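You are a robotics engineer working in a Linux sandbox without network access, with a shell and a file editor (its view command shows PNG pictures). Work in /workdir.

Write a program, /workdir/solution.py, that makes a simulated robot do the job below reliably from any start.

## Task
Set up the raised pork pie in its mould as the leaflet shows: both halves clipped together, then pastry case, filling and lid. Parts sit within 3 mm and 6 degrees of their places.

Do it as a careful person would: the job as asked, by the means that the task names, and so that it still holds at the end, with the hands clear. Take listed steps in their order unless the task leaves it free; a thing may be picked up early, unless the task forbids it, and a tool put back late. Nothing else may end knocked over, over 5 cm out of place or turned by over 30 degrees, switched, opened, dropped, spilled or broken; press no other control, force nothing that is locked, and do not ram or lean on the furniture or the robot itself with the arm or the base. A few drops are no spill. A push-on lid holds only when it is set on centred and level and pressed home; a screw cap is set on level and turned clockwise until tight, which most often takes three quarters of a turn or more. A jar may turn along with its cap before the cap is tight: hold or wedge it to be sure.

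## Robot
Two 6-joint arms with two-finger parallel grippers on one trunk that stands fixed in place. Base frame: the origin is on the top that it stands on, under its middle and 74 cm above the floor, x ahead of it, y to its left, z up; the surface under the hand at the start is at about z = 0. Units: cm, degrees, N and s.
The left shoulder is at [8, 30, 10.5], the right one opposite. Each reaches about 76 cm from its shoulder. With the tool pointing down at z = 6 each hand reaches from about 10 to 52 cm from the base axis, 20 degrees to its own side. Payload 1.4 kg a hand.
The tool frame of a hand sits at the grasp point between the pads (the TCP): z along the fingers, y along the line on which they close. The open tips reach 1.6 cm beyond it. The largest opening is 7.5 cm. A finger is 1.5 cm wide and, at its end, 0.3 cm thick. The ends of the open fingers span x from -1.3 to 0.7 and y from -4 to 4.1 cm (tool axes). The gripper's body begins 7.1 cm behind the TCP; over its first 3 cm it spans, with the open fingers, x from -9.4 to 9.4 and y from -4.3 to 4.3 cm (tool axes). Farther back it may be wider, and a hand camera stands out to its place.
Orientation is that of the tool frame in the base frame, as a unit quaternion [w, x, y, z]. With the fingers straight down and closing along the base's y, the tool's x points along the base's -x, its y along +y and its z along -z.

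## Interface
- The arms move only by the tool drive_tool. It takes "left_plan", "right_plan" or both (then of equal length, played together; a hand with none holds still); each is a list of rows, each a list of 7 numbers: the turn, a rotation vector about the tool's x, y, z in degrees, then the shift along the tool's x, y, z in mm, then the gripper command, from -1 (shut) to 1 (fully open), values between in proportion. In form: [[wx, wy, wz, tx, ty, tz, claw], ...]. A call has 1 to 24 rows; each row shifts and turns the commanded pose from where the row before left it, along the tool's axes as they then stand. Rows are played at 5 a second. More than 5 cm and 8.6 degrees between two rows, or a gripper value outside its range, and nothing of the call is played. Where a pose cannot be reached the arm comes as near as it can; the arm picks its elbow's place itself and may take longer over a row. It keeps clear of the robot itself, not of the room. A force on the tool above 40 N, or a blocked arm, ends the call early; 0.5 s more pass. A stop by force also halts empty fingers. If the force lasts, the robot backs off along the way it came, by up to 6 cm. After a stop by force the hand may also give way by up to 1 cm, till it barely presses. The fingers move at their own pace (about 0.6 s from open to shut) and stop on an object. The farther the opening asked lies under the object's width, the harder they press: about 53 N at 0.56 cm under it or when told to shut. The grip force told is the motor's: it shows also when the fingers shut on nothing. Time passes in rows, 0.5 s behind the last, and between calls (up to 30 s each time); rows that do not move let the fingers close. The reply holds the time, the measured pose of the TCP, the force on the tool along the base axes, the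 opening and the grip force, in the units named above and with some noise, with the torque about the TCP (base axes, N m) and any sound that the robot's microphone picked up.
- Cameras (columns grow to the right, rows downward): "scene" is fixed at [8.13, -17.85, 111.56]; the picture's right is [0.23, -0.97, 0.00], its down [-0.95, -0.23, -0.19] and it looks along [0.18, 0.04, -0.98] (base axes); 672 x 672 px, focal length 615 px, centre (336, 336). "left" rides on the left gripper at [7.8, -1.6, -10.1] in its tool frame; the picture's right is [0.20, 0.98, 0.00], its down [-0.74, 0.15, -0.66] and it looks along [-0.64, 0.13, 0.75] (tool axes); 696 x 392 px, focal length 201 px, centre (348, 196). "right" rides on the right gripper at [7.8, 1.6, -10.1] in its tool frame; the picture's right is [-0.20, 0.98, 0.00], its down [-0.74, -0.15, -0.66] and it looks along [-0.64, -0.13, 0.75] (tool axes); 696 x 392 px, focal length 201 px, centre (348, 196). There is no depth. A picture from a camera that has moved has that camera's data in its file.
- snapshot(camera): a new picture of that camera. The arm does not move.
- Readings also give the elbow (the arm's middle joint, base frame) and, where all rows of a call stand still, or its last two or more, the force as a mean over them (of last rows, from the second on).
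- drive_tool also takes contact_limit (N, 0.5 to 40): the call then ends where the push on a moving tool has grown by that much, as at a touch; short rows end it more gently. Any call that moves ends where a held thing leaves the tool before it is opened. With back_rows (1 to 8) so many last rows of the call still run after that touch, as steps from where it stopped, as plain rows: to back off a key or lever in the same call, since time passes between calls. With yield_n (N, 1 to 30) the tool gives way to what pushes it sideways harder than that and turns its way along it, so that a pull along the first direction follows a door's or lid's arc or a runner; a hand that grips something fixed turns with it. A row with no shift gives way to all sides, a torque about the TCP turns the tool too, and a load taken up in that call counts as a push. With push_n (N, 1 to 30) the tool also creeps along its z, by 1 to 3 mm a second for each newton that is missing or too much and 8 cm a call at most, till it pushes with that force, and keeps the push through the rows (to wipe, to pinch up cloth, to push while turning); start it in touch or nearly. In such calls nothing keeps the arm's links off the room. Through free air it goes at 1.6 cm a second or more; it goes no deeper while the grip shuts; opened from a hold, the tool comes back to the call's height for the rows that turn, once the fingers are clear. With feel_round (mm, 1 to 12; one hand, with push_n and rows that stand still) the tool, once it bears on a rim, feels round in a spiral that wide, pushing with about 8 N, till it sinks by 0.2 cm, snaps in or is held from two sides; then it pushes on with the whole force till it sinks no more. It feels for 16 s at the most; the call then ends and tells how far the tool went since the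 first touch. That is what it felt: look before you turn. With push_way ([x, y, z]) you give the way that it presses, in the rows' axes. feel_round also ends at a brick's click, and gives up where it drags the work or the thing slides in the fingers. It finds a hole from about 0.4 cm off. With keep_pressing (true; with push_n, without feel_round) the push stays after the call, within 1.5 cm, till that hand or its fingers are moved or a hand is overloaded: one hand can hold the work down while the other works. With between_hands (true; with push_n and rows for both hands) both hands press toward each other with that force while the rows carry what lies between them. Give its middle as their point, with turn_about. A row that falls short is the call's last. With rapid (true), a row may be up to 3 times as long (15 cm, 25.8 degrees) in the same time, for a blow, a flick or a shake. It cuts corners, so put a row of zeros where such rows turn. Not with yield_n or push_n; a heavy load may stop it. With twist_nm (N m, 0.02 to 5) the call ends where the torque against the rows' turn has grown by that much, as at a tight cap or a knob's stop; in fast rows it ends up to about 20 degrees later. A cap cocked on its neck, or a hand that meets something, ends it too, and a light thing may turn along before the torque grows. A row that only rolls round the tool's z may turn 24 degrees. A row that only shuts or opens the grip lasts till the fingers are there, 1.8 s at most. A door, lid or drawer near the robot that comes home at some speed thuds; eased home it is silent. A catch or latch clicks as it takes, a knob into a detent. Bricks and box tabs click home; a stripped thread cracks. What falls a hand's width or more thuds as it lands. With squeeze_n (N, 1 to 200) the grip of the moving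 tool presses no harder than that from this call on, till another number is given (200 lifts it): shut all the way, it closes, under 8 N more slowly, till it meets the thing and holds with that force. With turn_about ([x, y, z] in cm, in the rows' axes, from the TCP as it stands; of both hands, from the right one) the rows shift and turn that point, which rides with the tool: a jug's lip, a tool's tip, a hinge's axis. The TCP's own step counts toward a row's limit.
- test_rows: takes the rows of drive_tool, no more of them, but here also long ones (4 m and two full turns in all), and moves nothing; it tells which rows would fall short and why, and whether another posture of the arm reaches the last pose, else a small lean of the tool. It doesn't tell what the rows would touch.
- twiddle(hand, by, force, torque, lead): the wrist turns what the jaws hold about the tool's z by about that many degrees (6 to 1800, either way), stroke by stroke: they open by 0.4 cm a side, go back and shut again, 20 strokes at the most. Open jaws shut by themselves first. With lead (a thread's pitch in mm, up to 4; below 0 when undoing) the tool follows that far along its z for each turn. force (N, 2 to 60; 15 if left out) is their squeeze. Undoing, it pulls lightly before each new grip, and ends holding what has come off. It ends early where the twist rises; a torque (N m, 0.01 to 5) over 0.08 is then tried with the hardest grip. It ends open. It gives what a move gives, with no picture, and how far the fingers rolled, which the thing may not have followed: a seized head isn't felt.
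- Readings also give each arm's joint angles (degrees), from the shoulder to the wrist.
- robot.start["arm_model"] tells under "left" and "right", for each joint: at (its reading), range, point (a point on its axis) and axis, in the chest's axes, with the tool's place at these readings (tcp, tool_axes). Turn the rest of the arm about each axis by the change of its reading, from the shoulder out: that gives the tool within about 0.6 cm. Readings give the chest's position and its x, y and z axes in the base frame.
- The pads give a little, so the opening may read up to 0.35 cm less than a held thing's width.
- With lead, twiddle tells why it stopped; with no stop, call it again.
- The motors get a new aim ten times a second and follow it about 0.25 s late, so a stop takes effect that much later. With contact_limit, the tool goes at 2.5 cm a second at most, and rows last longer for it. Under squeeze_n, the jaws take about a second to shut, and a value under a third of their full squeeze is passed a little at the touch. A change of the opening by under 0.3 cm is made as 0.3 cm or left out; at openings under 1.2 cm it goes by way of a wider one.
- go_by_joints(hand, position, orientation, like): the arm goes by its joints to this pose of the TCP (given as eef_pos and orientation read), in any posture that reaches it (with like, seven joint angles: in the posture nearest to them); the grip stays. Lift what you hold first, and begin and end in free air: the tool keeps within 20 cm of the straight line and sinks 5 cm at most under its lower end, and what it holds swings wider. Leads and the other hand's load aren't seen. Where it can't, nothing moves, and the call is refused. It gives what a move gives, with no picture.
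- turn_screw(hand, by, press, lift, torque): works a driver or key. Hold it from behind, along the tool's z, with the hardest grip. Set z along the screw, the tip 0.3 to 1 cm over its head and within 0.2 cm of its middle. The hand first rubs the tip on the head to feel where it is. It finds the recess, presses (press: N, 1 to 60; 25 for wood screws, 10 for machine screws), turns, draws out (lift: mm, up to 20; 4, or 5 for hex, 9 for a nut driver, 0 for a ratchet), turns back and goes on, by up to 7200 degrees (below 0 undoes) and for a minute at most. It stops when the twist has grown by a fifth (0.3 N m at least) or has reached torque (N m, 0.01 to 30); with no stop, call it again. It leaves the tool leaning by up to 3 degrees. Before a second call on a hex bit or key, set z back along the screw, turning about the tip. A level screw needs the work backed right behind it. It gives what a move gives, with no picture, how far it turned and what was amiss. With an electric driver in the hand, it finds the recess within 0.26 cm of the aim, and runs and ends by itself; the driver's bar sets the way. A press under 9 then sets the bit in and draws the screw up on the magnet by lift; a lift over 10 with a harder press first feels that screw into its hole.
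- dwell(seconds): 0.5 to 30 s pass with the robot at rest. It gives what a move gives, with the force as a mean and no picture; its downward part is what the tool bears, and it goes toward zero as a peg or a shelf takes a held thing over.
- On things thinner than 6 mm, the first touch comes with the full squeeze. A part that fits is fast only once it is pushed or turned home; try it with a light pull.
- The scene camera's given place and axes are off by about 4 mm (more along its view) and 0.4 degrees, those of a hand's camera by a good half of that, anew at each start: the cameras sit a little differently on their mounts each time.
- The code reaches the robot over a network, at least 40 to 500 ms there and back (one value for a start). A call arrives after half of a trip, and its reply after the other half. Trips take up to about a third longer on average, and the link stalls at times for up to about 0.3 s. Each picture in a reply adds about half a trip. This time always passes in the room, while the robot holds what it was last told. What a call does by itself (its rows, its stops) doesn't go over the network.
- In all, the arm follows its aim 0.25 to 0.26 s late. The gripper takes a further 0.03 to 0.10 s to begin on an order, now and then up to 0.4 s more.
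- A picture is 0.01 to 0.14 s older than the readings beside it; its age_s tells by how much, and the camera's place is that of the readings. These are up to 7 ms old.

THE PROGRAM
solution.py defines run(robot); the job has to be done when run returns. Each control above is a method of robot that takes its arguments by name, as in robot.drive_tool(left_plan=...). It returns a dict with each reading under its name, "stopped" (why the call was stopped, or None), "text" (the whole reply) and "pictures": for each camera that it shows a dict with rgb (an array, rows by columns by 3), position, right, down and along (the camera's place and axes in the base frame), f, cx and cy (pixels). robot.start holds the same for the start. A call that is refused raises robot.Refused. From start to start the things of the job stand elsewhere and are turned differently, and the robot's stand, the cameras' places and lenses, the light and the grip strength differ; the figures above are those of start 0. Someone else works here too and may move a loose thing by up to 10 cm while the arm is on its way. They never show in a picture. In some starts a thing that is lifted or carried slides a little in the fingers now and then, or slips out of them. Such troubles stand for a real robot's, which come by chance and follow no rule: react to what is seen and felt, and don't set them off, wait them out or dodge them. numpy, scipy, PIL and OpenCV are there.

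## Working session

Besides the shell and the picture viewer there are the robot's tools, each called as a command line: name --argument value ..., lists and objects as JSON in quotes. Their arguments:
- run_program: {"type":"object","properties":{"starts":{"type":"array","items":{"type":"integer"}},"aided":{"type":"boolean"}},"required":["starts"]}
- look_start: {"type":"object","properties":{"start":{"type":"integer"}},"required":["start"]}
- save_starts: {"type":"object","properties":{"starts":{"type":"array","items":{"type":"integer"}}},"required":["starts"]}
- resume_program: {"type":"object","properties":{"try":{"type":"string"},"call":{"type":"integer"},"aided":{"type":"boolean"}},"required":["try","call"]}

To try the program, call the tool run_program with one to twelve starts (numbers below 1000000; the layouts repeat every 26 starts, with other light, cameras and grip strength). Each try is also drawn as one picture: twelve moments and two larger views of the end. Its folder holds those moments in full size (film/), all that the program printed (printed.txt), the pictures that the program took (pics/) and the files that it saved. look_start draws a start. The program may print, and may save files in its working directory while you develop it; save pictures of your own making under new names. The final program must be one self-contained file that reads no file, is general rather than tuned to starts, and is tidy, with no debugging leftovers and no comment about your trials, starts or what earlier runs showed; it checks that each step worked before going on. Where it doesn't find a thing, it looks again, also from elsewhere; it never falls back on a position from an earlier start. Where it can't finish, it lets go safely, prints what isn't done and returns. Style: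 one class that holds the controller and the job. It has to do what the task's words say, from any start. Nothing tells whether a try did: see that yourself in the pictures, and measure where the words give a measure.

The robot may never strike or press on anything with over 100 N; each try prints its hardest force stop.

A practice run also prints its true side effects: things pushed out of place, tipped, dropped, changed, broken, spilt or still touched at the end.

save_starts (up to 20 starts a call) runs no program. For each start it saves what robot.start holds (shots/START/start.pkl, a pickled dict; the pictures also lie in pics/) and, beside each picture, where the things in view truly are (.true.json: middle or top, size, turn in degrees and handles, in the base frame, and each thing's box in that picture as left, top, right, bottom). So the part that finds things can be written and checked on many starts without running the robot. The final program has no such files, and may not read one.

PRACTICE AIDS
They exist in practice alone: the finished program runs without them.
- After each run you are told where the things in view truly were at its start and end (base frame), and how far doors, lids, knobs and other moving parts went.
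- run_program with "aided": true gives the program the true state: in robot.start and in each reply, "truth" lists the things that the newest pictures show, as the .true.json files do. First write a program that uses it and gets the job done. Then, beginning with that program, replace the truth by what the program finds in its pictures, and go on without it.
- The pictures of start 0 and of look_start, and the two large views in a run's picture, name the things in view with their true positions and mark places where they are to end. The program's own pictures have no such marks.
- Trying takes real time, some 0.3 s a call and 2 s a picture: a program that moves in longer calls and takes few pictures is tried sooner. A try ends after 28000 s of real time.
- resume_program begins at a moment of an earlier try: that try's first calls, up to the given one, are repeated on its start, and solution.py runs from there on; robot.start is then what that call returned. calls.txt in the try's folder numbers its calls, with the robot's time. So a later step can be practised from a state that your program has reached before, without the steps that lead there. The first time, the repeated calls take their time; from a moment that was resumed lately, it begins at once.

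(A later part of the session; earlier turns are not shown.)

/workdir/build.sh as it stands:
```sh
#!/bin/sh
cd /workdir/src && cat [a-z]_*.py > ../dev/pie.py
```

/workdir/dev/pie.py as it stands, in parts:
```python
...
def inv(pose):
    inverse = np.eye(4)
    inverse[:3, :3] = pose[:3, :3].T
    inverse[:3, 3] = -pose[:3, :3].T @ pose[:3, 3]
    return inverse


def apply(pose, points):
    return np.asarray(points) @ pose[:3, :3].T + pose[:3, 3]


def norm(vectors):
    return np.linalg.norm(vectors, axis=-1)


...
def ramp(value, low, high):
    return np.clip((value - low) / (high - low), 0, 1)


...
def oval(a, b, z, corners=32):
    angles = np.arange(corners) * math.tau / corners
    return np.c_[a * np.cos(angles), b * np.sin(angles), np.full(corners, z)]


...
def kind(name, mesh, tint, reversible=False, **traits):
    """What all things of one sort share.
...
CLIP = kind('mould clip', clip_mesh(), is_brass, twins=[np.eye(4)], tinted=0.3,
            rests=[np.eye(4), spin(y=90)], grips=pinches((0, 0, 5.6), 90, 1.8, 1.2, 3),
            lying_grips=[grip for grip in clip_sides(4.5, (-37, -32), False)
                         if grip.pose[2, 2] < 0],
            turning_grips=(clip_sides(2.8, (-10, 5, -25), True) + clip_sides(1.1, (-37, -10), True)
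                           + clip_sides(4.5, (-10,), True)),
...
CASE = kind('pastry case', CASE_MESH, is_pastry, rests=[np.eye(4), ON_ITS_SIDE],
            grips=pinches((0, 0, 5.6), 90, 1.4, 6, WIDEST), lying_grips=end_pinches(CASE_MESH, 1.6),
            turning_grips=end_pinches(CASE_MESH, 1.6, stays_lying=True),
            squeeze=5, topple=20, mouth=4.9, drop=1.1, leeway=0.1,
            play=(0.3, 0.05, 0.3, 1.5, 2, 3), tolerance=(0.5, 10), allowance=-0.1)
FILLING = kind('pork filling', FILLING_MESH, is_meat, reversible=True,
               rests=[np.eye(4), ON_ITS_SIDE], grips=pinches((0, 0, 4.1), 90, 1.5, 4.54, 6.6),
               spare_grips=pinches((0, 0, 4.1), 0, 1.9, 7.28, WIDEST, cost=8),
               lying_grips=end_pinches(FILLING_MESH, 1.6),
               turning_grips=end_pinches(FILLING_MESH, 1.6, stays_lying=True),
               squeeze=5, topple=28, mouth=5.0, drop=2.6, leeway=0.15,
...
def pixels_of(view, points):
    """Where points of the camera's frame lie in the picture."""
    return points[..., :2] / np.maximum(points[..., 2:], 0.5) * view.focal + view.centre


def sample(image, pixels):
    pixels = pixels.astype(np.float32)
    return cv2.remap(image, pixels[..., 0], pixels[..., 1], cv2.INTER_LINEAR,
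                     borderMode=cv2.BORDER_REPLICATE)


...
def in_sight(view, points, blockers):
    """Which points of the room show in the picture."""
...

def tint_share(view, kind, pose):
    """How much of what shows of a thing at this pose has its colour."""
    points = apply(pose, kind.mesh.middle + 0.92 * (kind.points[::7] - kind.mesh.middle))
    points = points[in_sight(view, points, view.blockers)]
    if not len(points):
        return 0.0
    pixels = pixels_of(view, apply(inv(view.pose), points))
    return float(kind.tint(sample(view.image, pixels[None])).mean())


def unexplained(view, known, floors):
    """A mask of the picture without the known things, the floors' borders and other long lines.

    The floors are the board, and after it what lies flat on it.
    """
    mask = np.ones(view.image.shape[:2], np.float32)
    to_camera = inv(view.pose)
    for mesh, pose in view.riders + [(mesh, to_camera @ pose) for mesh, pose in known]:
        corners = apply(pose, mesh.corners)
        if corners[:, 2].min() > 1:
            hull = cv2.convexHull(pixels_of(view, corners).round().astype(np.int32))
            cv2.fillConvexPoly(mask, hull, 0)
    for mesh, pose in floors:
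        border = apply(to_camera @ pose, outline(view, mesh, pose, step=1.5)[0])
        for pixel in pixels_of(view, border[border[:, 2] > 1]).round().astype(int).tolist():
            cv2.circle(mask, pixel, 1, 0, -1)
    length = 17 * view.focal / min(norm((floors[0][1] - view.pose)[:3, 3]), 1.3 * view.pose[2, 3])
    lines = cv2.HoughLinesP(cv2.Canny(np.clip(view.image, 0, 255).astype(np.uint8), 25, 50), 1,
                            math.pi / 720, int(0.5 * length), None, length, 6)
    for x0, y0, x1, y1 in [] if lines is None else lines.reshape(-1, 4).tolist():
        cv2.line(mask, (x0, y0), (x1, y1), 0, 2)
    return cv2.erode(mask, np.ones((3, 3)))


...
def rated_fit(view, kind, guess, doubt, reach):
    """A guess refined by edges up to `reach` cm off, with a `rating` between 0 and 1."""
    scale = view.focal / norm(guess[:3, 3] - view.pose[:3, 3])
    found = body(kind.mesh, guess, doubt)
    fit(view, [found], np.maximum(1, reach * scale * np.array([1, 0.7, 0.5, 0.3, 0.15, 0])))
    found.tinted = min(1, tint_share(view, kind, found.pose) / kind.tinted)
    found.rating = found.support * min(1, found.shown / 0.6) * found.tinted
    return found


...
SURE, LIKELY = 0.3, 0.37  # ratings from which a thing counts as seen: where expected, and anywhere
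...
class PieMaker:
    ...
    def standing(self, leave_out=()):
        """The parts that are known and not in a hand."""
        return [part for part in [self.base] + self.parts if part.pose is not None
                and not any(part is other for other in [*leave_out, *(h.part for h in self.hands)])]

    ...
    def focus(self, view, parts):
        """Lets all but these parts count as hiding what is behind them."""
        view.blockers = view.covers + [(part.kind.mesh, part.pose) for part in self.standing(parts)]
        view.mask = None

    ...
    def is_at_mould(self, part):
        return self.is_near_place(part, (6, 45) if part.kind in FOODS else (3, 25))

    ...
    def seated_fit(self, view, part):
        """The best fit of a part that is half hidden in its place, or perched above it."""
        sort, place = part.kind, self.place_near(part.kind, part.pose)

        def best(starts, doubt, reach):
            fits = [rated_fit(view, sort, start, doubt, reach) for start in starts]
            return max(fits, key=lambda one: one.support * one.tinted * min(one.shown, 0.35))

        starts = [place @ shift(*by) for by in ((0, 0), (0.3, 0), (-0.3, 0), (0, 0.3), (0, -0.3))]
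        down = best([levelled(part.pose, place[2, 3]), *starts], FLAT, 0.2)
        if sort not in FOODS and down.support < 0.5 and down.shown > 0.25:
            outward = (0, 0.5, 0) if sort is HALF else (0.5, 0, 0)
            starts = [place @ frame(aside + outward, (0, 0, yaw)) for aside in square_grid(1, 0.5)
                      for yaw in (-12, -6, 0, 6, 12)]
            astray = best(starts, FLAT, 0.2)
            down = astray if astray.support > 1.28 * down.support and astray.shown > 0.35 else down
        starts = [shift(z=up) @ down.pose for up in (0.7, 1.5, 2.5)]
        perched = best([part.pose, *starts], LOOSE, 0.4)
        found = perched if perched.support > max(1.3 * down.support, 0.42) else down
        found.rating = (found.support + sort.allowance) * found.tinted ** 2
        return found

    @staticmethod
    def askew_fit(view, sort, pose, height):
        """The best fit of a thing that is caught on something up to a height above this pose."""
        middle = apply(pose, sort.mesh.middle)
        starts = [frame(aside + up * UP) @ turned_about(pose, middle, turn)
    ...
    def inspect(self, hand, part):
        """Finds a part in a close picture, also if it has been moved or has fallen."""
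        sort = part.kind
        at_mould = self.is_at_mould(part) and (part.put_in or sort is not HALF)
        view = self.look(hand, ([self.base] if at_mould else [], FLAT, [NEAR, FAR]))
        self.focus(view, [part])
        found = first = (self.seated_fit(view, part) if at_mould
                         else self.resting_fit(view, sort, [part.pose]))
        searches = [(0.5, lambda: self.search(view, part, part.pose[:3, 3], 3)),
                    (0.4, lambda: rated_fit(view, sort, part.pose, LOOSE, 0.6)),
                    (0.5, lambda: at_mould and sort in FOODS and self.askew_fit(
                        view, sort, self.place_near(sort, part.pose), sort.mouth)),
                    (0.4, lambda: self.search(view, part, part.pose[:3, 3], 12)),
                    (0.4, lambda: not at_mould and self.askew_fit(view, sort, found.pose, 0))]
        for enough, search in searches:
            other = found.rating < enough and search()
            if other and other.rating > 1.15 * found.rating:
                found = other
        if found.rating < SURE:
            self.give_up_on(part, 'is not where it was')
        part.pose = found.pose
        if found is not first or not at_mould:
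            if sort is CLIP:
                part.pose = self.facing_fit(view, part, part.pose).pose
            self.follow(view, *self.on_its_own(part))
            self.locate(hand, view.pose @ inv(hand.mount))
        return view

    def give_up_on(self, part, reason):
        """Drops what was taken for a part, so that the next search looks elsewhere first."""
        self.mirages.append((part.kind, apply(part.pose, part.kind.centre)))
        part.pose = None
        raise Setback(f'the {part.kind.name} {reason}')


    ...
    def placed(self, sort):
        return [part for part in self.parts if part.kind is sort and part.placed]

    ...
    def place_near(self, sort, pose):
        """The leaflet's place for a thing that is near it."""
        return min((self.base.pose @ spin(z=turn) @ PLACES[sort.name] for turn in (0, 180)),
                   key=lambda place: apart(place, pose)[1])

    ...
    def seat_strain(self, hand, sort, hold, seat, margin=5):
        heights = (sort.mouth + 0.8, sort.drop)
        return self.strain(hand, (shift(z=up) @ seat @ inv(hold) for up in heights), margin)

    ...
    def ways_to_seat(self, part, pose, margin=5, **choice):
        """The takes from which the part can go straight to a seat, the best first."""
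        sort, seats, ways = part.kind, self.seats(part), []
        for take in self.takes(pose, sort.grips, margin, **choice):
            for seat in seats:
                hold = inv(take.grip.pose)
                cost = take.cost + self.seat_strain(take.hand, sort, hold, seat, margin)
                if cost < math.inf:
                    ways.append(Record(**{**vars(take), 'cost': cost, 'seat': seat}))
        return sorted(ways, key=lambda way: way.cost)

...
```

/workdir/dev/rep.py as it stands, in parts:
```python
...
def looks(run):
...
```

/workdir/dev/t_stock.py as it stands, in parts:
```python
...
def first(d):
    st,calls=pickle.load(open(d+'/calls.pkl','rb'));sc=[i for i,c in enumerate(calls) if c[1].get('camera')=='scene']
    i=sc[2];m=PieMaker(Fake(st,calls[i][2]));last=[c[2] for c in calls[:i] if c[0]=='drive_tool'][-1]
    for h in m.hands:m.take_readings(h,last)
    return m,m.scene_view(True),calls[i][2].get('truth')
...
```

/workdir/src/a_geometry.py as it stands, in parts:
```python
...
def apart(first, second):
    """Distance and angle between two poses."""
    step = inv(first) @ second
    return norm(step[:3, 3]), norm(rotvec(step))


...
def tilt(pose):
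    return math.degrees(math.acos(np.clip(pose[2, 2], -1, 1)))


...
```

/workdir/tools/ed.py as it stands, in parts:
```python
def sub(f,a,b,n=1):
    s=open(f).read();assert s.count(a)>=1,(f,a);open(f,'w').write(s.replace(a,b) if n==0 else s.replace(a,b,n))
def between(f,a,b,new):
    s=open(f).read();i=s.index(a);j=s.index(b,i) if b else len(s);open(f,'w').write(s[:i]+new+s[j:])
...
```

```bash
cd /workdir; cp -r src /tmp/src_ctx15a; cat src/e_move.py; cat tools/ed.py; cat tools/log.sh
```

```text
    # ------------------------------------------------------------ moving

    @staticmethod
    def rows_through(hand, aims):
        poses, claw = [tool_at(hand.arm, aim) for aim in [hand.aim, *aims]], 2 * hand.opening / WIDEST - 1
        steps = [inv(before) @ after for before, after in zip(poses, poses[1:])]
        return [[*rotvec(step).tolist(), *(10 * step[:3, 3]).tolist(), claw] for step in steps]

    def play(self, hand, aims, **options):
        """Drives a hand through joint aims, a row for each."""
        aims = np.clip(aims, JOINT_LOW + 1, JOINT_HIGH - 1)
        rows = self.rows_through(hand, aims)
        for first in range(0, len(rows), 24):
            try:
                reply = self.robot.drive_tool(**{hand.side + '_plan': rows[first:first + 24]},
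                                              **options)
            except self.robot.Refused as refusal:
                raise Setback(f'a move was refused: {refusal}') from None
            hand.aim = aims[min(first + 24, len(aims)) - 1]
            for each in self.hands:
                self.take_readings(each, reply)
            stop = reply['stopped'] or ''
            if stop or 'short by' in reply['text']:
                hand.aim = hand.read - hand.sag
            if hand.part and ('left the tool' in stop or hand.width < 0.5 * hand.grip.width):
                lost = self.leave_hand(hand)
                lost.pose = None
                raise Setback(f'the {lost.kind.name} has slipped out')
            if 'left the tool' in stop:
                self.play(hand, aims[norm(aims - hand.aim).argmin():], **options)
                return
            if stop:
                raise Setback(f'a move was stopped: {stop}')

    @staticmethod
    def leave_hand(hand):
        """Notes that the held part has left the fingers here, and gives it."""
        part, hand.part = hand.part, None
        part.pose = part.left_at = hand.pose @ hand.hold
        part.fell = None
        return part

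    def arrive(self, hand, aims, target, way, free):
        """Plays aims that bring joints to a target; in free air, notes how far off they stop."""
        steps, last = [], hand.aim
        for aim in aims + [aims[-1], aims[-1], aims[-1] - 0.5 * way * FRICTION]:
            distance, angle = apart(tool_at(hand.arm, last), tool_at(hand.arm, aim))
            steps += list(np.linspace(last, aim, 2 + int(max(distance / 4.4, angle / 7.6)))[1:])
            last = aim
        self.play(hand, steps)
        if free:
            in_range = (aims[-1] > JOINT_LOW + 1) & (aims[-1] < JOINT_HIGH - 1)
            sag = hand.sag + 0.7 * (in_range & (np.abs(way) > 0.95)) * (hand.read - target)
            hand.sag = np.clip(sag, hand.usual_sag - 0.7, hand.usual_sag + 0.7)

    def glide(self, hand, *goals, pace=2.5, free=True, offset=None):
        """Moves the tool through poses at about `pace` cm a row, leading each joint's friction.

        On the way, the offset of the hand's readings goes over into the one that is given.
        """
        targets, leads, start, descent = [], [], hand.pose, (hand.pose - goals[-1])[2, 3]
        for goal in goals:
            turn = joints_for(hand.arm, goal) - joints_for(hand.arm, start)
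            distance, angle = apart(start, goal)
            shares = eased(max(distance, max(angle, *np.abs(turn)) / 1.9), pace,
                           1.15 if pace < 1.5 else 1.6)
            way = np.tanh(turn / 0.4)
            targets += [joints_for(hand.arm, pose)
                        for pose in poses_between(hand.arm, start, goal, shares)]
            leads += [way * FRICTION] * len(shares)
            start = goal
        offset = hand.offset if offset is None else offset
        targets = targets - np.linspace(hand.offset, offset, len(targets))
        self.arrive(hand, list(targets - hand.sag + leads), targets[-1], way, free)
        self.locate(hand, tool_at(hand.arm, hand.read + offset))
        if descent > 0.5 and (hand.pose - goals[-1])[2, 3] > 1.6:
            hand.sag = hand.usual_sag
            raise Setback('something is in the way')

    def move_to(self, hand, goal, pace):
        """Glides to a near pose, leaning the tool if that is out of reach."""
        self.glide(hand, within_reach(hand.arm, goal, margin=0), pace=pace)

    @staticmethod
    def key_points(hand, pose):
        """Where it matters with the tool at this pose: the held part's foot, or the fingertips."""
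        if not hand.part:
            return apply(pose, [(1.5, 0, 1), (-2.5, 0, 1), (0, 2, 1), (0, -2, 1), (0, 0, -5)])
        long, wide, _ = hand.part.kind.mesh.size / 2
        points = [(long, 0, 0), (-long, 0, 0), (0, wide, 0), (0, -wide, 0), (0, 0, 6)]
        return apply(pose @ hand.hold, hand.part.kind.mesh.middle * (1, 1, 0) + points)

    def misses(self, hand, pose, goal, tolerance):
        """Errors of the key points, in tolerances; these are given as (level, height)."""
        errors = self.key_points(hand, goal) - self.key_points(hand, pose)
        return errors * np.outer((1, 1, 1, 1, 0.3), 1 / np.array(tolerance)[[0, 0, 1]])

    def joint_effects(self, hand, pose, tolerance=(1, 1)):
        """What a degree of each joint does to the key points, in tolerances."""
        turned = [tool_at(hand.arm, joints_for(hand.arm, pose) + 0.1 * one) for one in np.eye(6)]
        return 10 * np.stack([self.misses(hand, pose, tool, tolerance) for tool in turned], axis=-1)

    def best_turn(self, hand, goal, tolerance, choices):
        """The turn of the first choice of joints that comes close to the goal, else of the last."""
        misses = self.misses(hand, hand.pose, goal, tolerance).ravel()
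        effects = self.joint_effects(hand, hand.pose, tolerance).reshape(-1, 6)
        for joints in map(list, choices):
            turn = np.zeros(6)
            turn[joints] = np.linalg.lstsq(effects[:, joints], misses, rcond=None)[0]
            if norm((misses - effects @ turn).reshape(-1, 3)).max() < 0.6:
                break
        return turn

    def nudge(self, hand, turn, away=UP, free=True, run_up=RUN_UP):
        """Turns some joints a little. Each comes in from the side that lies `away` from harm.

        With no such side, they turn straight from where they are.
        """
        clearing = -turn if away is None else away @ self.joint_effects(hand, hand.pose)[:4].mean(0)
        way = np.where(clearing > 0.03, -1, 1) * (np.abs(turn) > 0.08)
        back = np.minimum(turn * way, 0) - RUN_UP - FRICTION
        start = np.where((way != 0) & (turn * way < run_up), hand.read + way * back - hand.sag,
                         hand.aim)
        end = start + way * (np.maximum(way * (hand.read + turn - hand.sag - start), 0) + FRICTION)
        aims = [*np.linspace(hand.aim, start, 3)[1:],
                *np.linspace(start, end, 3 + int(np.abs(end - start).max() / 0.6))]
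        self.arrive(hand, aims, hand.read + turn, way, free)

    def settle(self, hand, goal, tolerance, away=UP):
        """Brings the tool to a near pose by the readings, with as few joints as will do."""
        choices = sorted((joints for size in range(1, 7)
                          for joints in itertools.combinations(range(6), size)),
                         key=lambda joints: sum((3, 2, 2.5, 1, 1, 0.5)[i] for i in joints))
        for _ in range(3):
            if norm(self.misses(hand, hand.pose, goal, tolerance)).max() < 1:
                return
            self.nudge(hand, self.best_turn(hand, goal, tolerance, choices), away)

    def short_of(self, hand, goal, step, joints):
        """The pose from which these joints alone shift the key points by `step` to the goal."""
        turn = np.zeros(6)
        effects = self.joint_effects(hand, goal)[:4].mean(0)
        turn[joints] = np.linalg.lstsq(effects[:, joints], step, rcond=0.1)[0]
        return tool_at(hand.arm, joints_for(hand.arm, goal) - turn)

    def dip(self, hand, depth, run_up=RUN_UP):
        """Lowers the tool by the shoulder alone, which keeps it from straying sideways."""
        turn = self.best_turn(hand, shift(z=-depth) @ hand.pose, (1, 0.02), [SHOULDER])
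        self.nudge(hand, turn, free=depth < 0, run_up=run_up)

    def feel_down(self, hand, goal, presses):
        """Dips past a goal, farther each time while the load stays high; gives how high that is."""
        for press in presses:
            self.dip(hand, self.height_over(hand, goal) + press)
            if self.height_over(hand, goal) < 0.2:
                break
        return self.height_over(hand, goal)

    def set_fingers(self, hand, opening, rows=2, **options):
        hand.opening = min(opening, WIDEST)
        self.play(hand, [hand.aim] * rows, **options)

    # ------------------------------------------------------------ keeping clear

    def obstacles(self, hand, leave_out=()):
        """Points on everything that this hand has to keep clear of."""
        clouds = [apply(part.pose, part.kind.points) for part in self.standing(leave_out)]
        clouds += [apply(self.board, BOARD_POINTS), POLE_POINTS]
        other = self.other(hand)
        *links, tool = links_at(other.arm, other.read + other.offset)
        clouds += [apply(link, LINK_POINTS) for link in links[:2]] + [other.arm.foot + FOOT_POINTS]
        clouds.append(apply(tool @ shift(x=-1, z=-26), LINK_POINTS * (1.8, 1, 1)))
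        return np.vstack(clouds)

    def clearance(self, hand, tool, opening, obstacles):
        """The least gap between the hand and the obstacles, the top and the leaflet behind."""
        low, high = hand_boxes(opening)
        corners = apply(tool, np.vstack([np.where(pick, low, high)
                                         for pick in itertools.product((0, 1), repeat=3)]))
        along, behind, height = apply(inv(self.board), corners).T
        to_leaflet = (17.2 + 0.36 * height - behind)[np.abs(along) < 28].min(initial=3)
        elbow = links_at(hand.arm, joints_for(hand.arm, tool))[1][:3, 3]
        return min(box_gap(low, high, apply(inv(tool), obstacles)), to_leaflet,
                   (height - self.ground(corners)).min(), norm(elbow[:2]) - 9)

    def spares_itself(self, hand, tool, margin):
        """Whether the hand stays off its own arm and foot. Near cases are put to the robot."""
        arm, away = hand.arm, unit((tool[:3, 3] - hand.arm.foot) * (1, 1, 0))
        tool = frame(-margin * away) @ tool
        if not -1.4 < self_gap(arm, tool) < 2.2:
            return self_gap(arm, tool) > 0
        outside = within_reach(arm, frame(12 * away + 3 * UP) @ tool)
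        way = poses_between(arm, hand.pose, outside, (0.33, 0.66, 1))
        aims = [joints_for(arm, pose) - hand.offset - hand.sag
                for pose in [*way, self.backed_off(tool, 2.5), tool]]
        rows = self.rows_through(hand, np.clip(aims, JOINT_LOW + 1, JOINT_HIGH - 1))
        try:
            return 'short' not in self.robot.test_rows(**{hand.side + '_plan': rows})['text']
        except self.robot.Refused:
            return False

    def load_clearance(self, mesh, pose, obstacles):
        """The least gap between a carried part and the obstacles or the top."""
        corners = apply(pose, mesh.corners)
        low, high = mesh.corners.min(0, keepdims=True), mesh.corners.max(0, keepdims=True)
        return min(box_gap(low, high, apply(inv(pose), obstacles)),
                   (corners[:, 2] - self.ground(corners)).min())

    def travel(self, hand, goal):
        """Goes to a pose over the lowest way that is clear."""
        obstacles, arm, opening = self.obstacles(hand), hand.arm, max(hand.width, hand.opening)

        def raised(pose, height, radius=None):
            pose = shift(z=max(0, height - pose[2, 3])) @ pose
            if radius:
                pose[:2, 3] = arm.foot[:2] + radius * unit((pose[:3, 3] - arm.foot)[:2])
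            return clear_of_itself(arm, pose)

        def room_along(way):
            least = math.inf
            for start, end in zip(way, way[1:]):
                shares = np.linspace(0, 1, 3 + int(np.dot(apart(start, end), (0.5, 0.12))))
                for pose in poses_between(arm, start, end, shares):
                    least = min(least, 1.3 + 0.2 * slack(arm, pose), 0.05 + self_gap(arm, pose) / 2,
                                self.clearance(hand, pose, opening, obstacles))
                    if hand.part:
                        load = pose @ hand.hold
                        least = min(least, self.load_clearance(hand.mesh, load, obstacles))
                    if least < 0.3:
                        return least
            return least

        floor, best, most = min(hand.pose[2, 3], goal[2, 3], 25) if hand.part else 12.5, None, 0.3
        for height, radius in itertools.product(np.arange(floor, 26, 1.5), (None, 27)):
            way = [raised(hand.pose, height), raised(goal, height)]
            if radius:
                way[1:1] = raised(hand.pose, height, radius), raised(goal, height, radius)
            room = room_along(way)
            if room > most:
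                best, most = [hand.pose, *way, goal], room
            if room > 1.2:
                break
        if best is None:
            raise Setback('there is no clear way')
        stops = [end for start, end in zip(best, best[1:]) if sum(apart(start, end)) > 0.1]
        if stops:
            self.sweep(hand, stops)

    def sweep(self, hand, stops):
        self.glide(hand, *stops, pace=2 if hand.part else 3.5,
                   offset=self.expected_offset(hand, stops[-1]))
        hand.usual_sag = hand.sag

    @staticmethod
    def expected_offset(hand, goal):
        """How the readings will be off at a far pose, by how they were off in like postures."""
        if not hand.sightings:
            return hand.offset
        read = joints_for(hand.arm, goal) - hand.offset
        reads, offsets, errors = map(np.array, zip(*hand.sightings))
        weights = (8 + norm((reads - read) * (1, 1, 1, 0.5, 0.5, 0.3))) ** -4
        pose = tool_at(hand.arm, read + np.average(offsets, 0, weights))
        shifted = tool_at(hand.arm, read)[:3, 3] + np.average(errors, 0, weights)
        pose[:3, 3] = (pose[:3, 3] + shifted) / 2
        return joints_for(hand.arm, pose) - read

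    @staticmethod
    def beside_foot(hand, bearing):
        """A pose high over the top, swung outward from straight ahead by the bearing."""
        turn = (0, 0, bearing * np.sign(hand.arm.foot[1]))
        return frame(hand.arm.foot, turn) @ shift(x=27, z=6) @ POINTING_DOWN

    def choose_berth(self, hand, view):
        """Finds where a parked arm hides least of the top from the scene camera."""
        spots = apply(self.board, [(x, y, 2) for x in range(-36, 37, 3) for y in range(-21, 22, 3)])

        def merit(bearing):
            covers = self.arm_covers(hand, joints_for(hand.arm, self.beside_foot(hand, bearing)))
            return in_sight(view, spots, covers).sum() - 0.01 * bearing

        hand.berth = self.beside_foot(hand, max(BERTHS, key=merit))

    def park(self, hand):
        if apart(hand.pose, hand.berth)[0] > 5:
            self.travel(hand, hand.berth)

def sub(f,a,b,n=1):
    s=open(f).read();assert s.count(a)>=1,(f,a);open(f,'w').write(s.replace(a,b) if n==0 else s.replace(a,b,n))
def between(f,a,b,new):
    s=open(f).read();i=s.index(a);j=s.index(b,i) if b else len(s);open(f,'w').write(s[:i]+new+s[j:])
A,B,C,D,E,F,G=['/workdir/src/'+n+'.py' for n in 'a_geometry b_shapes c_vision d_see e_move f_plan g_job'.split()];H='/workdir/dev/harness.py'
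#!/bin/sh
# log.sh run from to : compact log
awk -v a=${2:-0} -v b=${3:-99999} '$1>=a && $1<=b' runs/$1*/dev.log | grep -v "${SKIP:-glide\|nudge\|stay}" | sed 's/look \([rl]\) fix/\1/; s/ brd//; s/  */ /g; s/-0\.0\([] |)]\)/0\1/g; s/0\.0\([] |)]\)/0\1/g;s/\([^0-9]\)0\./\1./g' | cut -c1-${W:-200}
```

```bash
cd /workdir; PYTHONPATH=tools python3 - <<'EOF'
from ed import *
between(C,'def tint_share(','def unexplained(','''def tint_share(view, tint, points):
    """How many of the points that show have the colour."""
    points = points[in_sight(view, points, view.blockers)]
    if not len(points):
        return 0.0
    pixels = pixels_of(view, apply(inv(view.pose), points))
    return float(tint(sample(view.image, pixels[None])).mean())


''')
sub(C,'''    found.tinted = min(1, tint_share(view, kind, found.pose) / kind.tinted)
''','''    inner = apply(found.pose, kind.mesh.middle + 0.92 * (kind.points[::7] - kind.mesh.middle))
    found.tinted = min(1, tint_share(view, kind.tint, inner) / kind.tinted)
''')
sub(D,'''        found.rating = (found.support + sort.allowance) * found.tinted ** 2
        return found
''','''        found.rating = (found.support + sort.allowance) * found.tinted ** 2
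        if sort is FILLING and found is down:
            for case in self.placed(CASE):
                on_the_rim = tint_share(view, is_meat, apply(case.pose, oval(4.2, 2.8, 5.6)))
                found.rating *= ramp(on_the_rim, 0.45, 0.22)
        return found
''')
sub(D,'''        if found.rating < SURE:
            self.give_up_on(part, 'is not where it was')
        part.pose = found.pose
''','''        if found.rating < SURE or self.is_taken(part, found.pose):
            self.give_up_on(part, 'is not where it was')
        part.pose = found.pose
''')
sub(D,'''    def give_up_on(self''','''    def is_taken(self, part, pose):
        """Whether what is seen at this pose is the part's twin."""
        return any(norm(apply(pose - twin.pose, part.kind.centre)) < 1
                   for twin in self.standing([part]) if twin.kind is part.kind)

    def give_up_on(self''')
EOF
grep -n "tint_share" src/*.py dev/*.py | grep -v "^dev/pie.py" ; ./build.sh; cat dev/rep.py; sed -n 1,200p dev/harness.py
```

```text
src/c_vision.py:175:def tint_share(view, tint, points):
src/c_vision.py:265:    found.tinted = min(1, tint_share(view, kind.tint, inner) / kind.tinted)
src/d_see.py:465:                on_the_rim = tint_share(view, is_meat, apply(case.pose, oval(4.2, 2.8, 5.6)))
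dev/pie_old.py:651:def tint_share(view, kind, pose):
dev/pie_old.py:728:                    * min(1, tint_share(view, kind, found.pose) / kind.tinted))
"""replay helper: world(run) -> iterate looks with a PieMaker set to the recorded state"""
import sys,pickle,glob
from dbg import *
class Fake:
    def __init__(s,st):s.start=st
KK={k.name.split()[1]:k for k in(BASE,HALF,CLIP,CASE,FILLING,LID)}
def looks(run):
    d=glob.glob(f'/workdir/runs/{run}')+glob.glob(f'/workdir/runs/{run}*');d=d[0];st,calls=pickle.load(open(d+'/calls.pkl','rb'));m=PieMaker(Fake(st))
    for s in pickle.load(open(d+'/states.pkl','rb')):
        r=calls[s['call']-1][2]
        if s['side'] not in r.get('pictures',{}):continue
        h=[h for h in m.hands if h.side==s['side']][0];m.board=s['board'];todo=list(s['parts'])
        for o in m.hands:o.part=None
        for p in [m.base]+m.parts:
            e=next((e for e in todo if e[0]==p.kind.name.split()[1]),None);p.pose,p.placed=None,False
            if e:p.pose,p.placed=e[1:];todo=[x for x in todo if x is not e]
        h.pose,h.width,h.mount=s['tool'],s['width'],inv(s['tool'])@s['cam'];h.read=joints_for(h.arm,h.pose);h.offset=np.zeros(6)
        v=view_of(r['pictures'][s['side']],m.gains[s['side']]);v.pose=s['cam'];v.covers=v.blockers=[]
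        v.riders=[(a,inv(h.mount)@b) for a,b in m.hand_covers(h)]
        if s['held']:
            k=KK[s['held'][0]];h.part=next(p for p in m.parts if p.kind is k and p.pose is None);h.hold=inv(h.pose)@s['held'][1];h.grasp=s['grasp'];h.mesh=k.mesh;h.sunk=h.bumped=False
        yield s['call'],m,h,v,r.get('truth'),s
"""dev only: records replies, logs what the controller does, saves overlays."""
import pickle,traceback,time,os,zlib,json
from dbg import *
import pie
class Rec:
    def __init__(s,robot):s.r=robot;s.start=robot.start;s.Refused=robot.Refused;s.drop=None;s.calls=[];s.truth=robot.start.get('truth');s.last=robot.start
    def __getattr__(s,n):
        def f(**k):
            key=[q for q in k if q.endswith('_plan')]
            drop=n=='drive_tool' and s.drop is not None and s.drop[0]-len(k[key[0]])<=0
            if n=='drive_tool' and s.drop is not None:
                s.drop[0]-=len(k[key[0]])
                if drop:
                    for row in k[key[0]][-3:]:row[6]=s.drop[1]
                    s.drop=None
            r=getattr(s.r,n)(**k)
            if drop:r=dict(r);r['stopped']='injected: the held thing left the tool'
            s.calls.append((n,k,r));s.truth=r.get('truth') or s.truth
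            if 'clock' in r:s.last=r
            return r
        return f
class Replay:
    class Refused(Exception):pass
    def __init__(s,path):s.start,s.log=pickle.load(open(path,'rb'));s.i=0
    def __getattr__(s,n):
        def f(**k):
            if s.i>=len(s.log):raise SystemExit('end of log')
            m,k0,r=s.log[s.i];s.i+=1
            if m!=n or k.get('camera')!=k0.get('camera'):raise SystemExit(f'diverged at {s.i}')
            return r
        return f
def f6(T):return '[%.2f %.2f %.2f|%.1f %.1f %.1f]'%(*T[:3,3],*rotvec(T))
def nm(p):return p.kind.name.split()[1]
class Dev(pie.PieMaker):
    def __init__(s,robot,out='.'):
        s.out=out;s.f=open(out+'/dev.log','w');s.depth=0;s.n=0;s.states=[];os.makedirs(out+'/ov',exist_ok=True);super().__init__(robot);s.cfg=json.load(open('/workdir/dev/inject.json'));s.rng=np.random.default_rng(zlib.crc32(robot.start['pictures']['scene']['rgb'].tobytes()))
    def say(s,*a):print('%3d'%len(s.robot.calls),' '*s.depth,*a,file=s.f,flush=True)
    def save(s,v,items,text):
        v=pie.Record(**{**vars(v),'mask':None});k=len(s.robot.calls);cv2.imwrite(f'{s.out}/ov/{k:03d}.jpg',draw(v,items,2,None,f'{k} {text}')[...,::-1],[1,92])
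    def look(s,hand,*stages):
        before=hand.pose;s.view=None;watched=[p for ps,*_ in stages for p in ps];g=hand.part and hand.grasp
        try:return super().look(hand,*stages)
        finally:
            v=s.view;t=f'look {hand.side[0]} fix {norm(hand.pose[:3,3]-before[:3,3]):.2f} brd {s.bs:.2f}';T=s.robot.truth
            def err(kind,pose):
                e=T and vs_truth(s,pie.Record(kind=kind,pose=pose),T)
                return ' e(%.1f %.1f %.1f %.0f %d/%d)'%(*e[0],e[1],*e[2]) if e else ''
            items=[(BOARD,s.board,(0,255,255))]+[(p.kind.mesh,p.pose) for p in watched if p.pose is not None]
            if hand.part:
                t+=f' held {hand.support:.2f} at {f6(inv(s.base.pose)@hand.pose@hand.hold)}{err(hand.part.kind,hand.pose@hand.hold)} Fz{s.robot.last[hand.side+"_force"][2]}';items.append((hand.mesh,hand.pose@hand.hold,(0,0,255)))
                if hand.grasp is not g:t+=' SLID'+f6(hand.grasp@inv(g)) if sum(apart(hand.grasp,g))>.02 else ''
            for p in watched:
                if p.pose is None:continue
                q=inv(s.base.pose if p.placed else s.board)@p.pose
                t+=f' {nm(p)} {getattr(p,"support",0):.2f}/{getattr(p,"shown",0):.1f}[%.2f %.2f %.1f]'%(*q[:2,3],heading(q))+(err(p.kind,p.pose) if not hand.part and p is watched[-1] else '')
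            s.say(t)
            if v is not None:s.save(v,items,'')
            s.states.append(dict(call=len(s.robot.calls),side=hand.side,cam=hand.pose@hand.mount,tool=hand.pose,width=hand.width,board=s.board,held=hand.part and (nm(hand.part),hand.pose@hand.hold),grasp=g,parts=[(nm(p),p.pose,p.placed) for p in s.standing()]))
    def snapshot(s,c):s.view=super().snapshot(c);return s.view
    bs=0
    def register(s,*a,**k):r=super().register(*a,**k);s.bs=r.support;return r
    def inspect(s,hand,part):
        r=super().inspect(hand,part);e=s.robot.truth and vs_truth(s,part,s.robot.truth)
        s.say('inspect',nm(part),'%.2f'%s.rating,f6(inv(s.board)@part.pose),'e(%.1f %.1f %.1f %.0f %d/%d)'%(*e[0],e[1],*e[2]) if e else '');s.save(s.view,[(BOARD,s.board,(0,255,255)),(part.kind.mesh,part.pose)],'inspect');return r
    def seated_fit(s,v,p):r=super().seated_fit(v,p);s.rating=r.rating;p.support=r.support;return r
    def resting_fit(s,*a):r=super().resting_fit(*a);s.rating=r.rating;return r
    def check_unmoved(s,v,p):
        super().check_unmoved(v,p);s.say(' unmoved' if p.placed else 'DOUBT moved',nm(p),'s%.2f'%p.support,f6(inv(s.base.pose)@p.pose))
    def take_stock(s,v):
        super().take_stock(v);t=[]
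        for p in [s.base]+s.parts:
            if p.placed or any(p is h.part for h in s.hands):continue
            e=p.pose is not None and s.robot.truth and vs_truth(s,p,s.robot.truth)
            if p.pose is None:t.append(nm(p)+' MISSING')
            elif e and (norm(e[0])>1.4 or abs(e[1])>8 or abs(e[2][0]-e[2][1])>9):t.append(f'{nm(p)} off {e[0].round(0)} {e[1]:.0f} {e[2]}')
        s.say('stock',*t);s.save(v,[(BOARD,s.board,(0,255,255))]+[(p.kind.mesh,p.pose) for p in s.standing()],'stock')
    def choose_take(s,part):
        t=super().choose_take(part)
        if not t:s.say('take',nm(part),'NONE');return t
        s.say('take',nm(part),t.hand.side,'%.1f'%t.cost,f6(t.on_part@POINTING_DOWN),'TRUE-UP' if t.truing else 'aside' if t.seat is None else '',joints_for(t.hand.arm,part.pose@t.on_part).round());return t
    def nudge(s,hand,turn,*a,**k):
        r=hand.read;super().nudge(hand,turn,*a,**k);s.say(' nudge',' '.join('J%d %.2f(%+.2f)'%(i+1,turn[i],hand.read[i]-r[i]-turn[i]) for i in range(6) if turn[i] or abs(hand.read[i]-r[i])>.15))
    def glide(s,hand,*goals,**k):
        super().glide(hand,*goals,**k);s.say(' glide',hand.side[0],len(goals),goals[-1][:3,3].round(),'miss',hand.pose[:3,3]-goals[-1][:3,3])
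    def set_fingers(s,hand,o,*a,**k):
        super().set_fingers(hand,o,*a,**k);s.say('fingers',round(o,2),'->',hand.width,s.robot.last[hand.side+'_grasp_force'],'N')
    def pinch_rim(s,hand,turns):
        s.say('PINCH',np.round(turns),f6(inv(s.base.pose)@s.parts[5].pose),f6(inv(s.base.pose)@s.parts[4].pose),'TRUE',true_on_base(s.robot.truth));super().pinch_rim(hand,turns)
    def back_off(s):
        import sys;s.setbacks+=1;s.say('SETBACK',sys.exc_info()[1]);super().back_off()
    def check_stay(s,v,part):
        super().check_stay(v,part)
        if not part.placed:s.say('DOUBT stay',nm(part))
    def is_seated(s,part):
        r=super().is_seated(part)
        if s.is_at_mould(part):s.say('SEATED',nm(part),part.placed,'s%.2f'%getattr(part,'support',0),'%.2f %.1f'%s.misfit(part),f6(inv(s.base.pose)@part.pose),'TRUE',true_on_base(s.robot.truth))
        return r
    def sweep(s,hand,stops):
        k=hand.part and nm(hand.part)
        if k and s.cfg.get(k) and tilt(hand.pose@hand.hold)<30 and hand.grip.rest is None and any(hand.grip is g for g in hand.part.kind.grips):
            s.cfg[k]-=1;s.inject=s.rng.uniform(*s.cfg.get('frac',(.3,1)))
        super().sweep(hand,stops)
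    inject=0
    def step(s):
        if s.setbacks>=s.cfg.get('max',7):raise RuntimeError('too many setbacks')
        if s.cfg.get('until') and s.to_do() and nm(s.next_part())==s.cfg['until']:raise RuntimeError('far enough')
        super().step()
    setbacks=0
    def hunt(s,part):
        s.say('HUNT',nm(part));s.setbacks+=2;super().hunt(part)
    def facing_fit(s,v,part,pose):
        r=super().facing_fit(v,part,pose);s.say(' facing','x',r.pose[:3,0].round(1),'z',r.pose[:3,2].round(1),'s%.2f'%r.support);return r
    def play(s,hand,aims,**k):
        if s.inject:
            aims=aims[:max(4,int(len(aims)*s.inject))];s.say('INJECT',nm(hand.part),'%.2f'%s.inject);s.inject=0;s.setbacks-=1
            if len(aims)%24 in(1,2):aims=aims[:-2]
            s.robot.drop=[len(aims),min(1,(hand.grip.width+1.5)/3.75-1)]
            try:super().play(hand,aims,**k)
            finally:hand.aim=np.clip(aims[-1],JOINT_LOW+1,JOINT_HIGH-1)
        super().play(hand,aims,**k)
        for line in s.robot.last['text'].split('\n'):
            if any(w in line.lower() for w in('sound','heard','microphone','short','click','thud')):s.say('!!',line[:200])
def go(robot,out='.',main=None):
    r=Rec(robot);m=Dev(r,out)
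    try:main(m) if main else m.run()
    except Exception as e:
        m.say(traceback.format_exc());print('FAILED',repr(e)[:300])
    finally:
        if not isinstance(robot,Replay):pickle.dump((r.start,r.calls),open(out+'/calls.pkl','wb'))
        pickle.dump(m.states,open(out+'/states.pkl','wb'))
```

```bash
cd /workdir/dev; export OMP_NUM_THREADS=1; cat > t_fill.py <<'EOF'
"""t_fill.py RUN.. : seated fits of the filling in the recorded inspections"""
from rep import *
import re
for run in sys.argv[1:]:
    d=glob.glob(f'/workdir/runs/{run}*')[0]
    calls={int(l.split()[0]) for l in open(d+'/dev.log') if re.match(r'\s*\d+\s+inspect filling',l)}
    for call,m,h,v,T,s in looks(run):
        p=m.parts[5]
        if call in calls and p.pose is not None and m.is_at_mould(p):
            m.focus(v,[p]);f=m.seated_fit(v,p)
            share=tint_share(v,is_meat,apply(m.parts[4].pose,oval(4.2,2.8,5.6)))
            t=''
            if f.rating<.5:
                r=m.askew_fit(v,p.kind,m.place_near(p.kind,p.pose),p.kind.mouth);t='askew %.2f z %.1f tilt %.0f'%(r.rating,(inv(m.base.pose)@r.pose)[2,3],tilt(r.pose))
            print(run,call,'rating %.2f share %.2f'%(f.rating,share),t)
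EOF
python3 t_fill.py 050_start181 $(ls ../runs | grep '^04[78]_') 2>&1 | tail -50
```

```text
050_start181 305 rating 0.00 share 0.52 askew 0.64 z 5.4 tilt 25
047_start106 247 rating 0.80 share 0.04 
047_start107 291 rating 0.86 share 0.03 
047_start109 260 rating 0.68 share 0.00 
047_start114 232 rating 0.85 share 0.00 
047_start114 248 rating 0.79 share 0.04 
047_start116 254 rating 0.82 share 0.02 
047_start117 324 rating 0.81 share 0.05 
047_start120 267 rating 0.70 share 0.03 
047_start136 306 rating 0.87 share 0.03 
047_start138 253 rating 0.69 share 0.02 
048_start131 274 rating 0.81 share 0.01 
048_start144 233 rating 0.76 share 0.04 
048_start147 366 rating 0.83 share 0.02 
048_start148 378 rating 0.72 share 0.09 
048_start149 369 rating 0.85 share 0.04 
048_start149 382 rating 0.76 share 0.07 
048_start149 395 rating 0.80 share 0.05 
048_start150 344 rating 0.80 share 0.04 
048_start151 412 rating 0.86 share 0.01 
048_start151 426 rating 0.85 share 0.05 
048_start152 388 rating 0.75 share 0.07 
048_start152 405 rating 0.78 share 0.05 
048_start152 416 rating 0.79 share 0.03 
048_start153 341 rating 0.88 share 0.03 
048_start153 357 rating 0.96 share 0.03 
048_start154 271 rating 0.74 share 0.07 
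048_start154 288 rating 0.68 share 0.08 
048_start154 302 rating 0.79 share 0.13 
048_start154 314 rating 0.79 share 0.14 
```

```bash
cd /workdir/dev; export OMP_NUM_THREADS=1; cat t_plan.py; cat dbg.py | head -70
```

```text
import sys,pickle,json,time,glob
from dbg import *
class Fake:
    def __init__(s,st):s.start=st;s.n=0
    class Refused(Exception):pass
    def test_rows(s,**k):
        s.n+=1;(key,rows),=k.items();h=[h for h in s.m.hands if h.side in key][0];T=tool_at(h.arm,h.aim)
        for r in rows:T=T@frame(np.array(r[3:6])/10,r[:3])
        return dict(text='short' if self_gap(h.arm,T)<0 else 'ok')
def truth_pose(kind,t,board):
    R=spin(z=t['yaw']);c=np.array(t['centre']);mid=kind.mesh.middle.copy()
    if kind is LID:mid[2]=1.4
    if t['tilt']>55: R=R@spin(x=90)
    elif t['tilt']>3:
        l=apply(inv(board),c);d=np.array([np.sign(l[0]),0,0]) if abs(l[0])-28>abs(l[1])-14 else np.array([0,np.sign(l[1]),0]);d=board[:3,:3]@d
        R=frame(turn=np.cross([0,0,1],d)*t['tilt'])@R
    return frame(c)@R@frame(-mid)
def world(s):
    st=pickle.load(open(f'../shots/{s}/start.pkl','rb'));th=json.load(open(f'../shots/{s}/pics/000_scene.true.json'))['things']
    m=PieMaker(Fake(st));m.robot.m=m;lid=[t for t in th if 'lid' in t['name']][0]['centre'];m.board=frame((lid[0]+.5,lid[1]+20,0),(0,0,-90));m.base.pose=m.board@shift(z=1.5)
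    for p in m.parts:
        t=[t for t in th if t['name']==p.kind.name][0];th.remove(t);p.pose=truth_pose(p.kind,t,m.board)
        if 3<t['tilt']<55:
            c=[m.at_rest(p.kind,frame((dx,dy,0))@p.pose) for dx in(-.3,0,.3) for dy in(-.3,0,.3)];p.pose=min(c,key=lambda q:abs(tilt(q)-t['tilt']))
    for h in m.hands:
        b=math.copysign(100,h.arm.foot[1]);h.pose=frame(h.arm.foot,(0,0,b))@shift(x=27,z=6)@POINTING_DOWN;h.aim=h.read=joints_for(h.arm,h.pose)
    return m
if __name__=='__main__':
  for s in map(int,sys.argv[1:]):
    m=world(s);out=[];t=time.time()
    for p in m.parts:
        for k in range(3):
            w=m.choose_take(p)
            if not w:out.append(p.kind.name.split()[1]+' FAIL');p.pose=m.seats(p)[0];break
            out.append(f"{p.kind.name.split()[1]}:{w.hand.side[0]}{w.cost:.0f}"+('*' if w.seat is None else ''))
            if w.seat is not None:p.pose=w.seat;break
            q=m.good_stopover(p,w.hand,w.grip,inv(w.grip.pose));p.pose=levelled(q,1.5) if w.grip.rest is None else q;p.left_at,p.fell=p.pose,None
        p.placed=True
    print(s,'%.0fs'%(time.time()-t),'asks',m.robot.n,*out,flush=True)
from pie import *
from PIL import Image
np.set_printoptions(precision=2,suppress=True,linewidth=200)
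def draw(v,items,sc=2,box=None,text=''):
    im=cv2.resize(np.clip(v.image,0,255).astype(np.uint8),None,fx=sc,fy=sc,interpolation=cv2.INTER_CUBIC)
    for m,T,*col in items:
        P,D=outline(v,m,T,2.5);P=apply(T,P);P=P[in_sight(v,P,[(a,b) for a,b,*_ in items if b is not T])]
        for q in (pixels_of(v,apply(inv(v.pose),P))+.5)*sc-.5:
            cv2.circle(im,(int(round(q[0]*16)),int(round(q[1]*16))),10 if sc<4 else 18,col[0] if col else (0,255,0),-1,cv2.LINE_AA,4)
    if box is not None: im=np.ascontiguousarray(im[int(box[1]*sc):int(box[3]*sc),int(box[0]*sc):int(box[2]*sc)])
    if text:cv2.putText(im,text,(4,18),0,.6,(0,0,0),4);cv2.putText(im,text,(4,18),0,.6,(255,255,0),1)
    return im
def sheet(ims,cols,out):
    H=max(i.shape[0] for i in ims);W=max(i.shape[1] for i in ims)
    S=np.zeros((H*((len(ims)+cols-1)//cols),W*cols,3),np.uint8)
    for k,i in enumerate(ims):S[k//cols*H:k//cols*H+i.shape[0],k%cols*W:k%cols*W+i.shape[1]]=i
    Image.fromarray(S).save(out)
def vs_truth(m,part,things,rel=True):
    """position error (cm, board-relative), yaw error, (tilt, true tilt)"""
    b=[t for t in things if 'board' in t['name']]
    A=frame((*b[0]['centre'][:2],0),(0,0,b[0]['yaw']))@inv(m.board) if b else np.eye(4)
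    b=[t for t in things if 'base' in t['name']]
    if rel and b and part.kind is not BASE and m.base.pose is not None and norm((part.pose-m.base.pose)[:2,3])<9:
        A=frame((*b[0]['centre'][:2],1.5),(0,0,b[0]['yaw']))@inv(m.base.pose)
    P=A@part.pose;mid=part.kind.mesh.middle.copy()
    if part.kind is LID:mid[2]=1.4
    c=apply(P,mid);ts=[t for t in things if t['name']==part.kind.name]
    if not ts:return None
    t=min(ts,key=lambda t:norm(c-t['centre']));per=360 if part.kind in(HALF,CLIP) and t['tilt']<60 else 180
    return c-t['centre'],(heading(P)-t['yaw']+per/2)%per-per/2,(round(tilt(P)),t['tilt'])
def true_on_base(T):
    b=[t for t in T or [] if t['name']=='mould base']
    if not b:return ''
    B=inv(frame((*b[0]['centre'][:2],1.5),(0,0,b[0]['yaw'])));out=[]
    for t in T:
        n=t['name'].split()[1];c=apply(B,t['centre'])
        if n in('base','prep') or abs(c[0])>8 or abs(c[1])>4.5:continue
        want={'half':(0,1.65,2.9),'clip':(6.15,0,3.1),'case':(0,0,3.5),'filling':(0,0,3.25),'lid':(0,0,7.0)}[n]
        d=c-np.array(want)*(np.sign(c[0]) or 1,np.sign(c[1]) or 1,1)
        out.append('%s(%.2g %.2g %.1f %d/%d)'%(n[:3],*d.round(2)+0.,(t['yaw']-b[0]['yaw']+90)%180-90,t['tilt']))
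    return ' '.join(out)
```

```bash
cd /workdir; PYTHONPATH=tools python3 - <<'EOF'
from ed import *
sub(F,'''        """The takes from which the part can go straight to a seat, the best first."""
''','''        """The takes from which the part can go straight to a seat, the best first.

        The nearer seat is preferred: what is not carried across the mould cannot fall into it.
        """
''')
sub(F,'''                hold = inv(take.grip.pose)
                cost = take.cost + self.seat_strain(take.hand, sort, hold, seat, margin)
''','''                cost = (take.cost + 0.5 * apart(pose, seat)[0]
                        + self.seat_strain(take.hand, sort, inv(take.grip.pose), seat, margin))
''')
s=open('dev/t_plan.py').read()
s=s.replace("""+('*' if w.seat is None else ''))""","""+('*' if w.seat is None else '/%.0f'%apart(p.pose,w.seat)[0] if p.kind is CLIP else ''))""")
open('dev/t_plan.py','w').write(s)
EOF
cd dev; export OMP_NUM_THREADS=1; python3 t_plan.py $(seq 0 25) > /tmp/plan_old.txt & sleep 2; cd ..; ./build.sh; cd dev; python3 t_plan.py $(seq 0 25) > /tmp/plan_new.txt; wait; paste -d'\n' /tmp/plan_old.txt /tmp/plan_new.txt | sed 's/asks [0-9]*//; s/case.*//'
```

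```text
0 0s  half:r2 half:r2 clip:r3/21 clip:r3/21 
0 0s  half:r13 half:r11 clip:r9/12 clip:r9/12 
1 0s  half:l4 half:l2 clip:r2/21 clip:r1* clip:l3/9 
1 0s  half:l17 half:l9 clip:r13/21 clip:r1* clip:l8/9 
2 1s  half:r2 half:r2 clip:r4/12 clip:r3/12 
2 1s  half:r13 half:r11 clip:r10/12 clip:r9/12 
3 0s  half:r2 half:r4 clip:r3/21 clip:r3/21 
3 0s  half:r14 half:r13 clip:r10/12 clip:r10/12 
4 0s  half:r2 half:r3 clip:r4/12 clip:r3/12 
4 0s  half:r14 half:r9 clip:r9/12 clip:r9/12 
5 0s  half:r2 half:r3 clip:r4/12 clip:r2/12 
5 0s  half:r16 half:r13 clip:r10/12 clip:r8/12 
6 0s  half:l2 half:l4 clip:l3/21 clip:r1* clip:r5/31 
6 0s  half:l15 half:l16 clip:l14/21 clip:r1* clip:r21/31 
7 1s  half:l2 half:r4 clip:r2/21 clip:r1* clip:r3/31 
7 1s  half:l15 half:r12 clip:r13/21 clip:r1* clip:r18/31 
8 0s  half:r2 half:r2 clip:r4/12 clip:r3/12 
8 0s  half:r12 half:r12 clip:r9/12 clip:r9/12 
9 1s  half:l2 half:l4 clip:l3/21 clip:r1* clip:l4/31 
9 1s  half:l15 half:l9 clip:l14/21 clip:r1* clip:l20/31 
10 0s  half:r2 half:r2 clip:r4/12 clip:r3/12 
10 0s  half:r15 half:r11 clip:r10/12 clip:r9/12 
11 0s  half:r2 half:r2 clip:r3/21 clip:r3/21 
11 0s  half:r12 half:r10 clip:r12/12 clip:r10/12 
12 0s  half:r2 half:r4 clip:r3/21 clip:r3/21 
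12 0s  half:r15 half:r15 clip:r10/12 clip:r10/12 
13 0s  half:r4 half:r2 clip:r4/12 clip:r3/12 
13 0s  half:r18 half:r12 clip:r10/12 clip:r9/12 
14 0s  half:r2 half:r2 clip:r3/21 clip:r3/21 
14 0s  half:r14 half:r7 clip:r12/12 clip:r10/12 
15 1s  half:l2 half:l2 clip:l3/21 clip:r1* clip:l4/31 
15 1s  half:l8 half:l11 clip:l14/21 clip:r1* clip:l20/31 
16 0s  half:r2 half:r2 clip:r3/12 clip:r3/12 
16 0s  half:r15 half:r14 clip:r9/12 clip:r8/12 
17 0s  half:l3 half:l10 clip:r3/21 clip:r1* clip:l3/9 
17 0s  half:l17 half:l16 clip:r13/21 clip:r1* clip:l8/9 
18 0s  half:l2 half:l9 clip:r3/21 clip:r1* clip:l3/9 
18 0s  half:l16 half:l18 clip:r13/21 clip:r1* clip:l8/9 
19 1s  half:l2 half:l2 clip:l3/21 clip:r1* clip:l4/20 
19 1s  half:l15 half:l13 clip:l14/21 clip:r1* clip:l14/20 
20 0s  half:r4 half:r2 clip:r4/12 clip:r3/12 
20 0s  half:r18 half:r14 clip:r10/12 clip:r9/12 
21 1s  half:l1* half:r2 half:r5 clip:r3/21 clip:r1* clip:l3/9 
21 1s  half:l1* half:r8 half:r15 clip:r13/21 clip:r1* clip:l8/9 
22 0s  half:r2 half:r2 clip:r3/21 clip:r3/21 
22 0s  half:r17 half:r11 clip:r10/12 clip:r10/12 
23 0s  half:l3 half:l4 clip:r3/21 clip:r1* clip:l3/9 
23 0s  half:l16 half:l15 clip:r13/21 clip:r1* clip:l8/9 
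24 0s  half:r1* half:r2 half:r3 clip:r4/12 clip:r3/12 
24 0s  half:r1* half:r12 half:r13 clip:r9/12 clip:r9/12 
25 0s  half:r2 half:r2 clip:r4/21 clip:r3/21 
25 0s  half:r14 half:r12 clip:r10/12 clip:r9/12 
```

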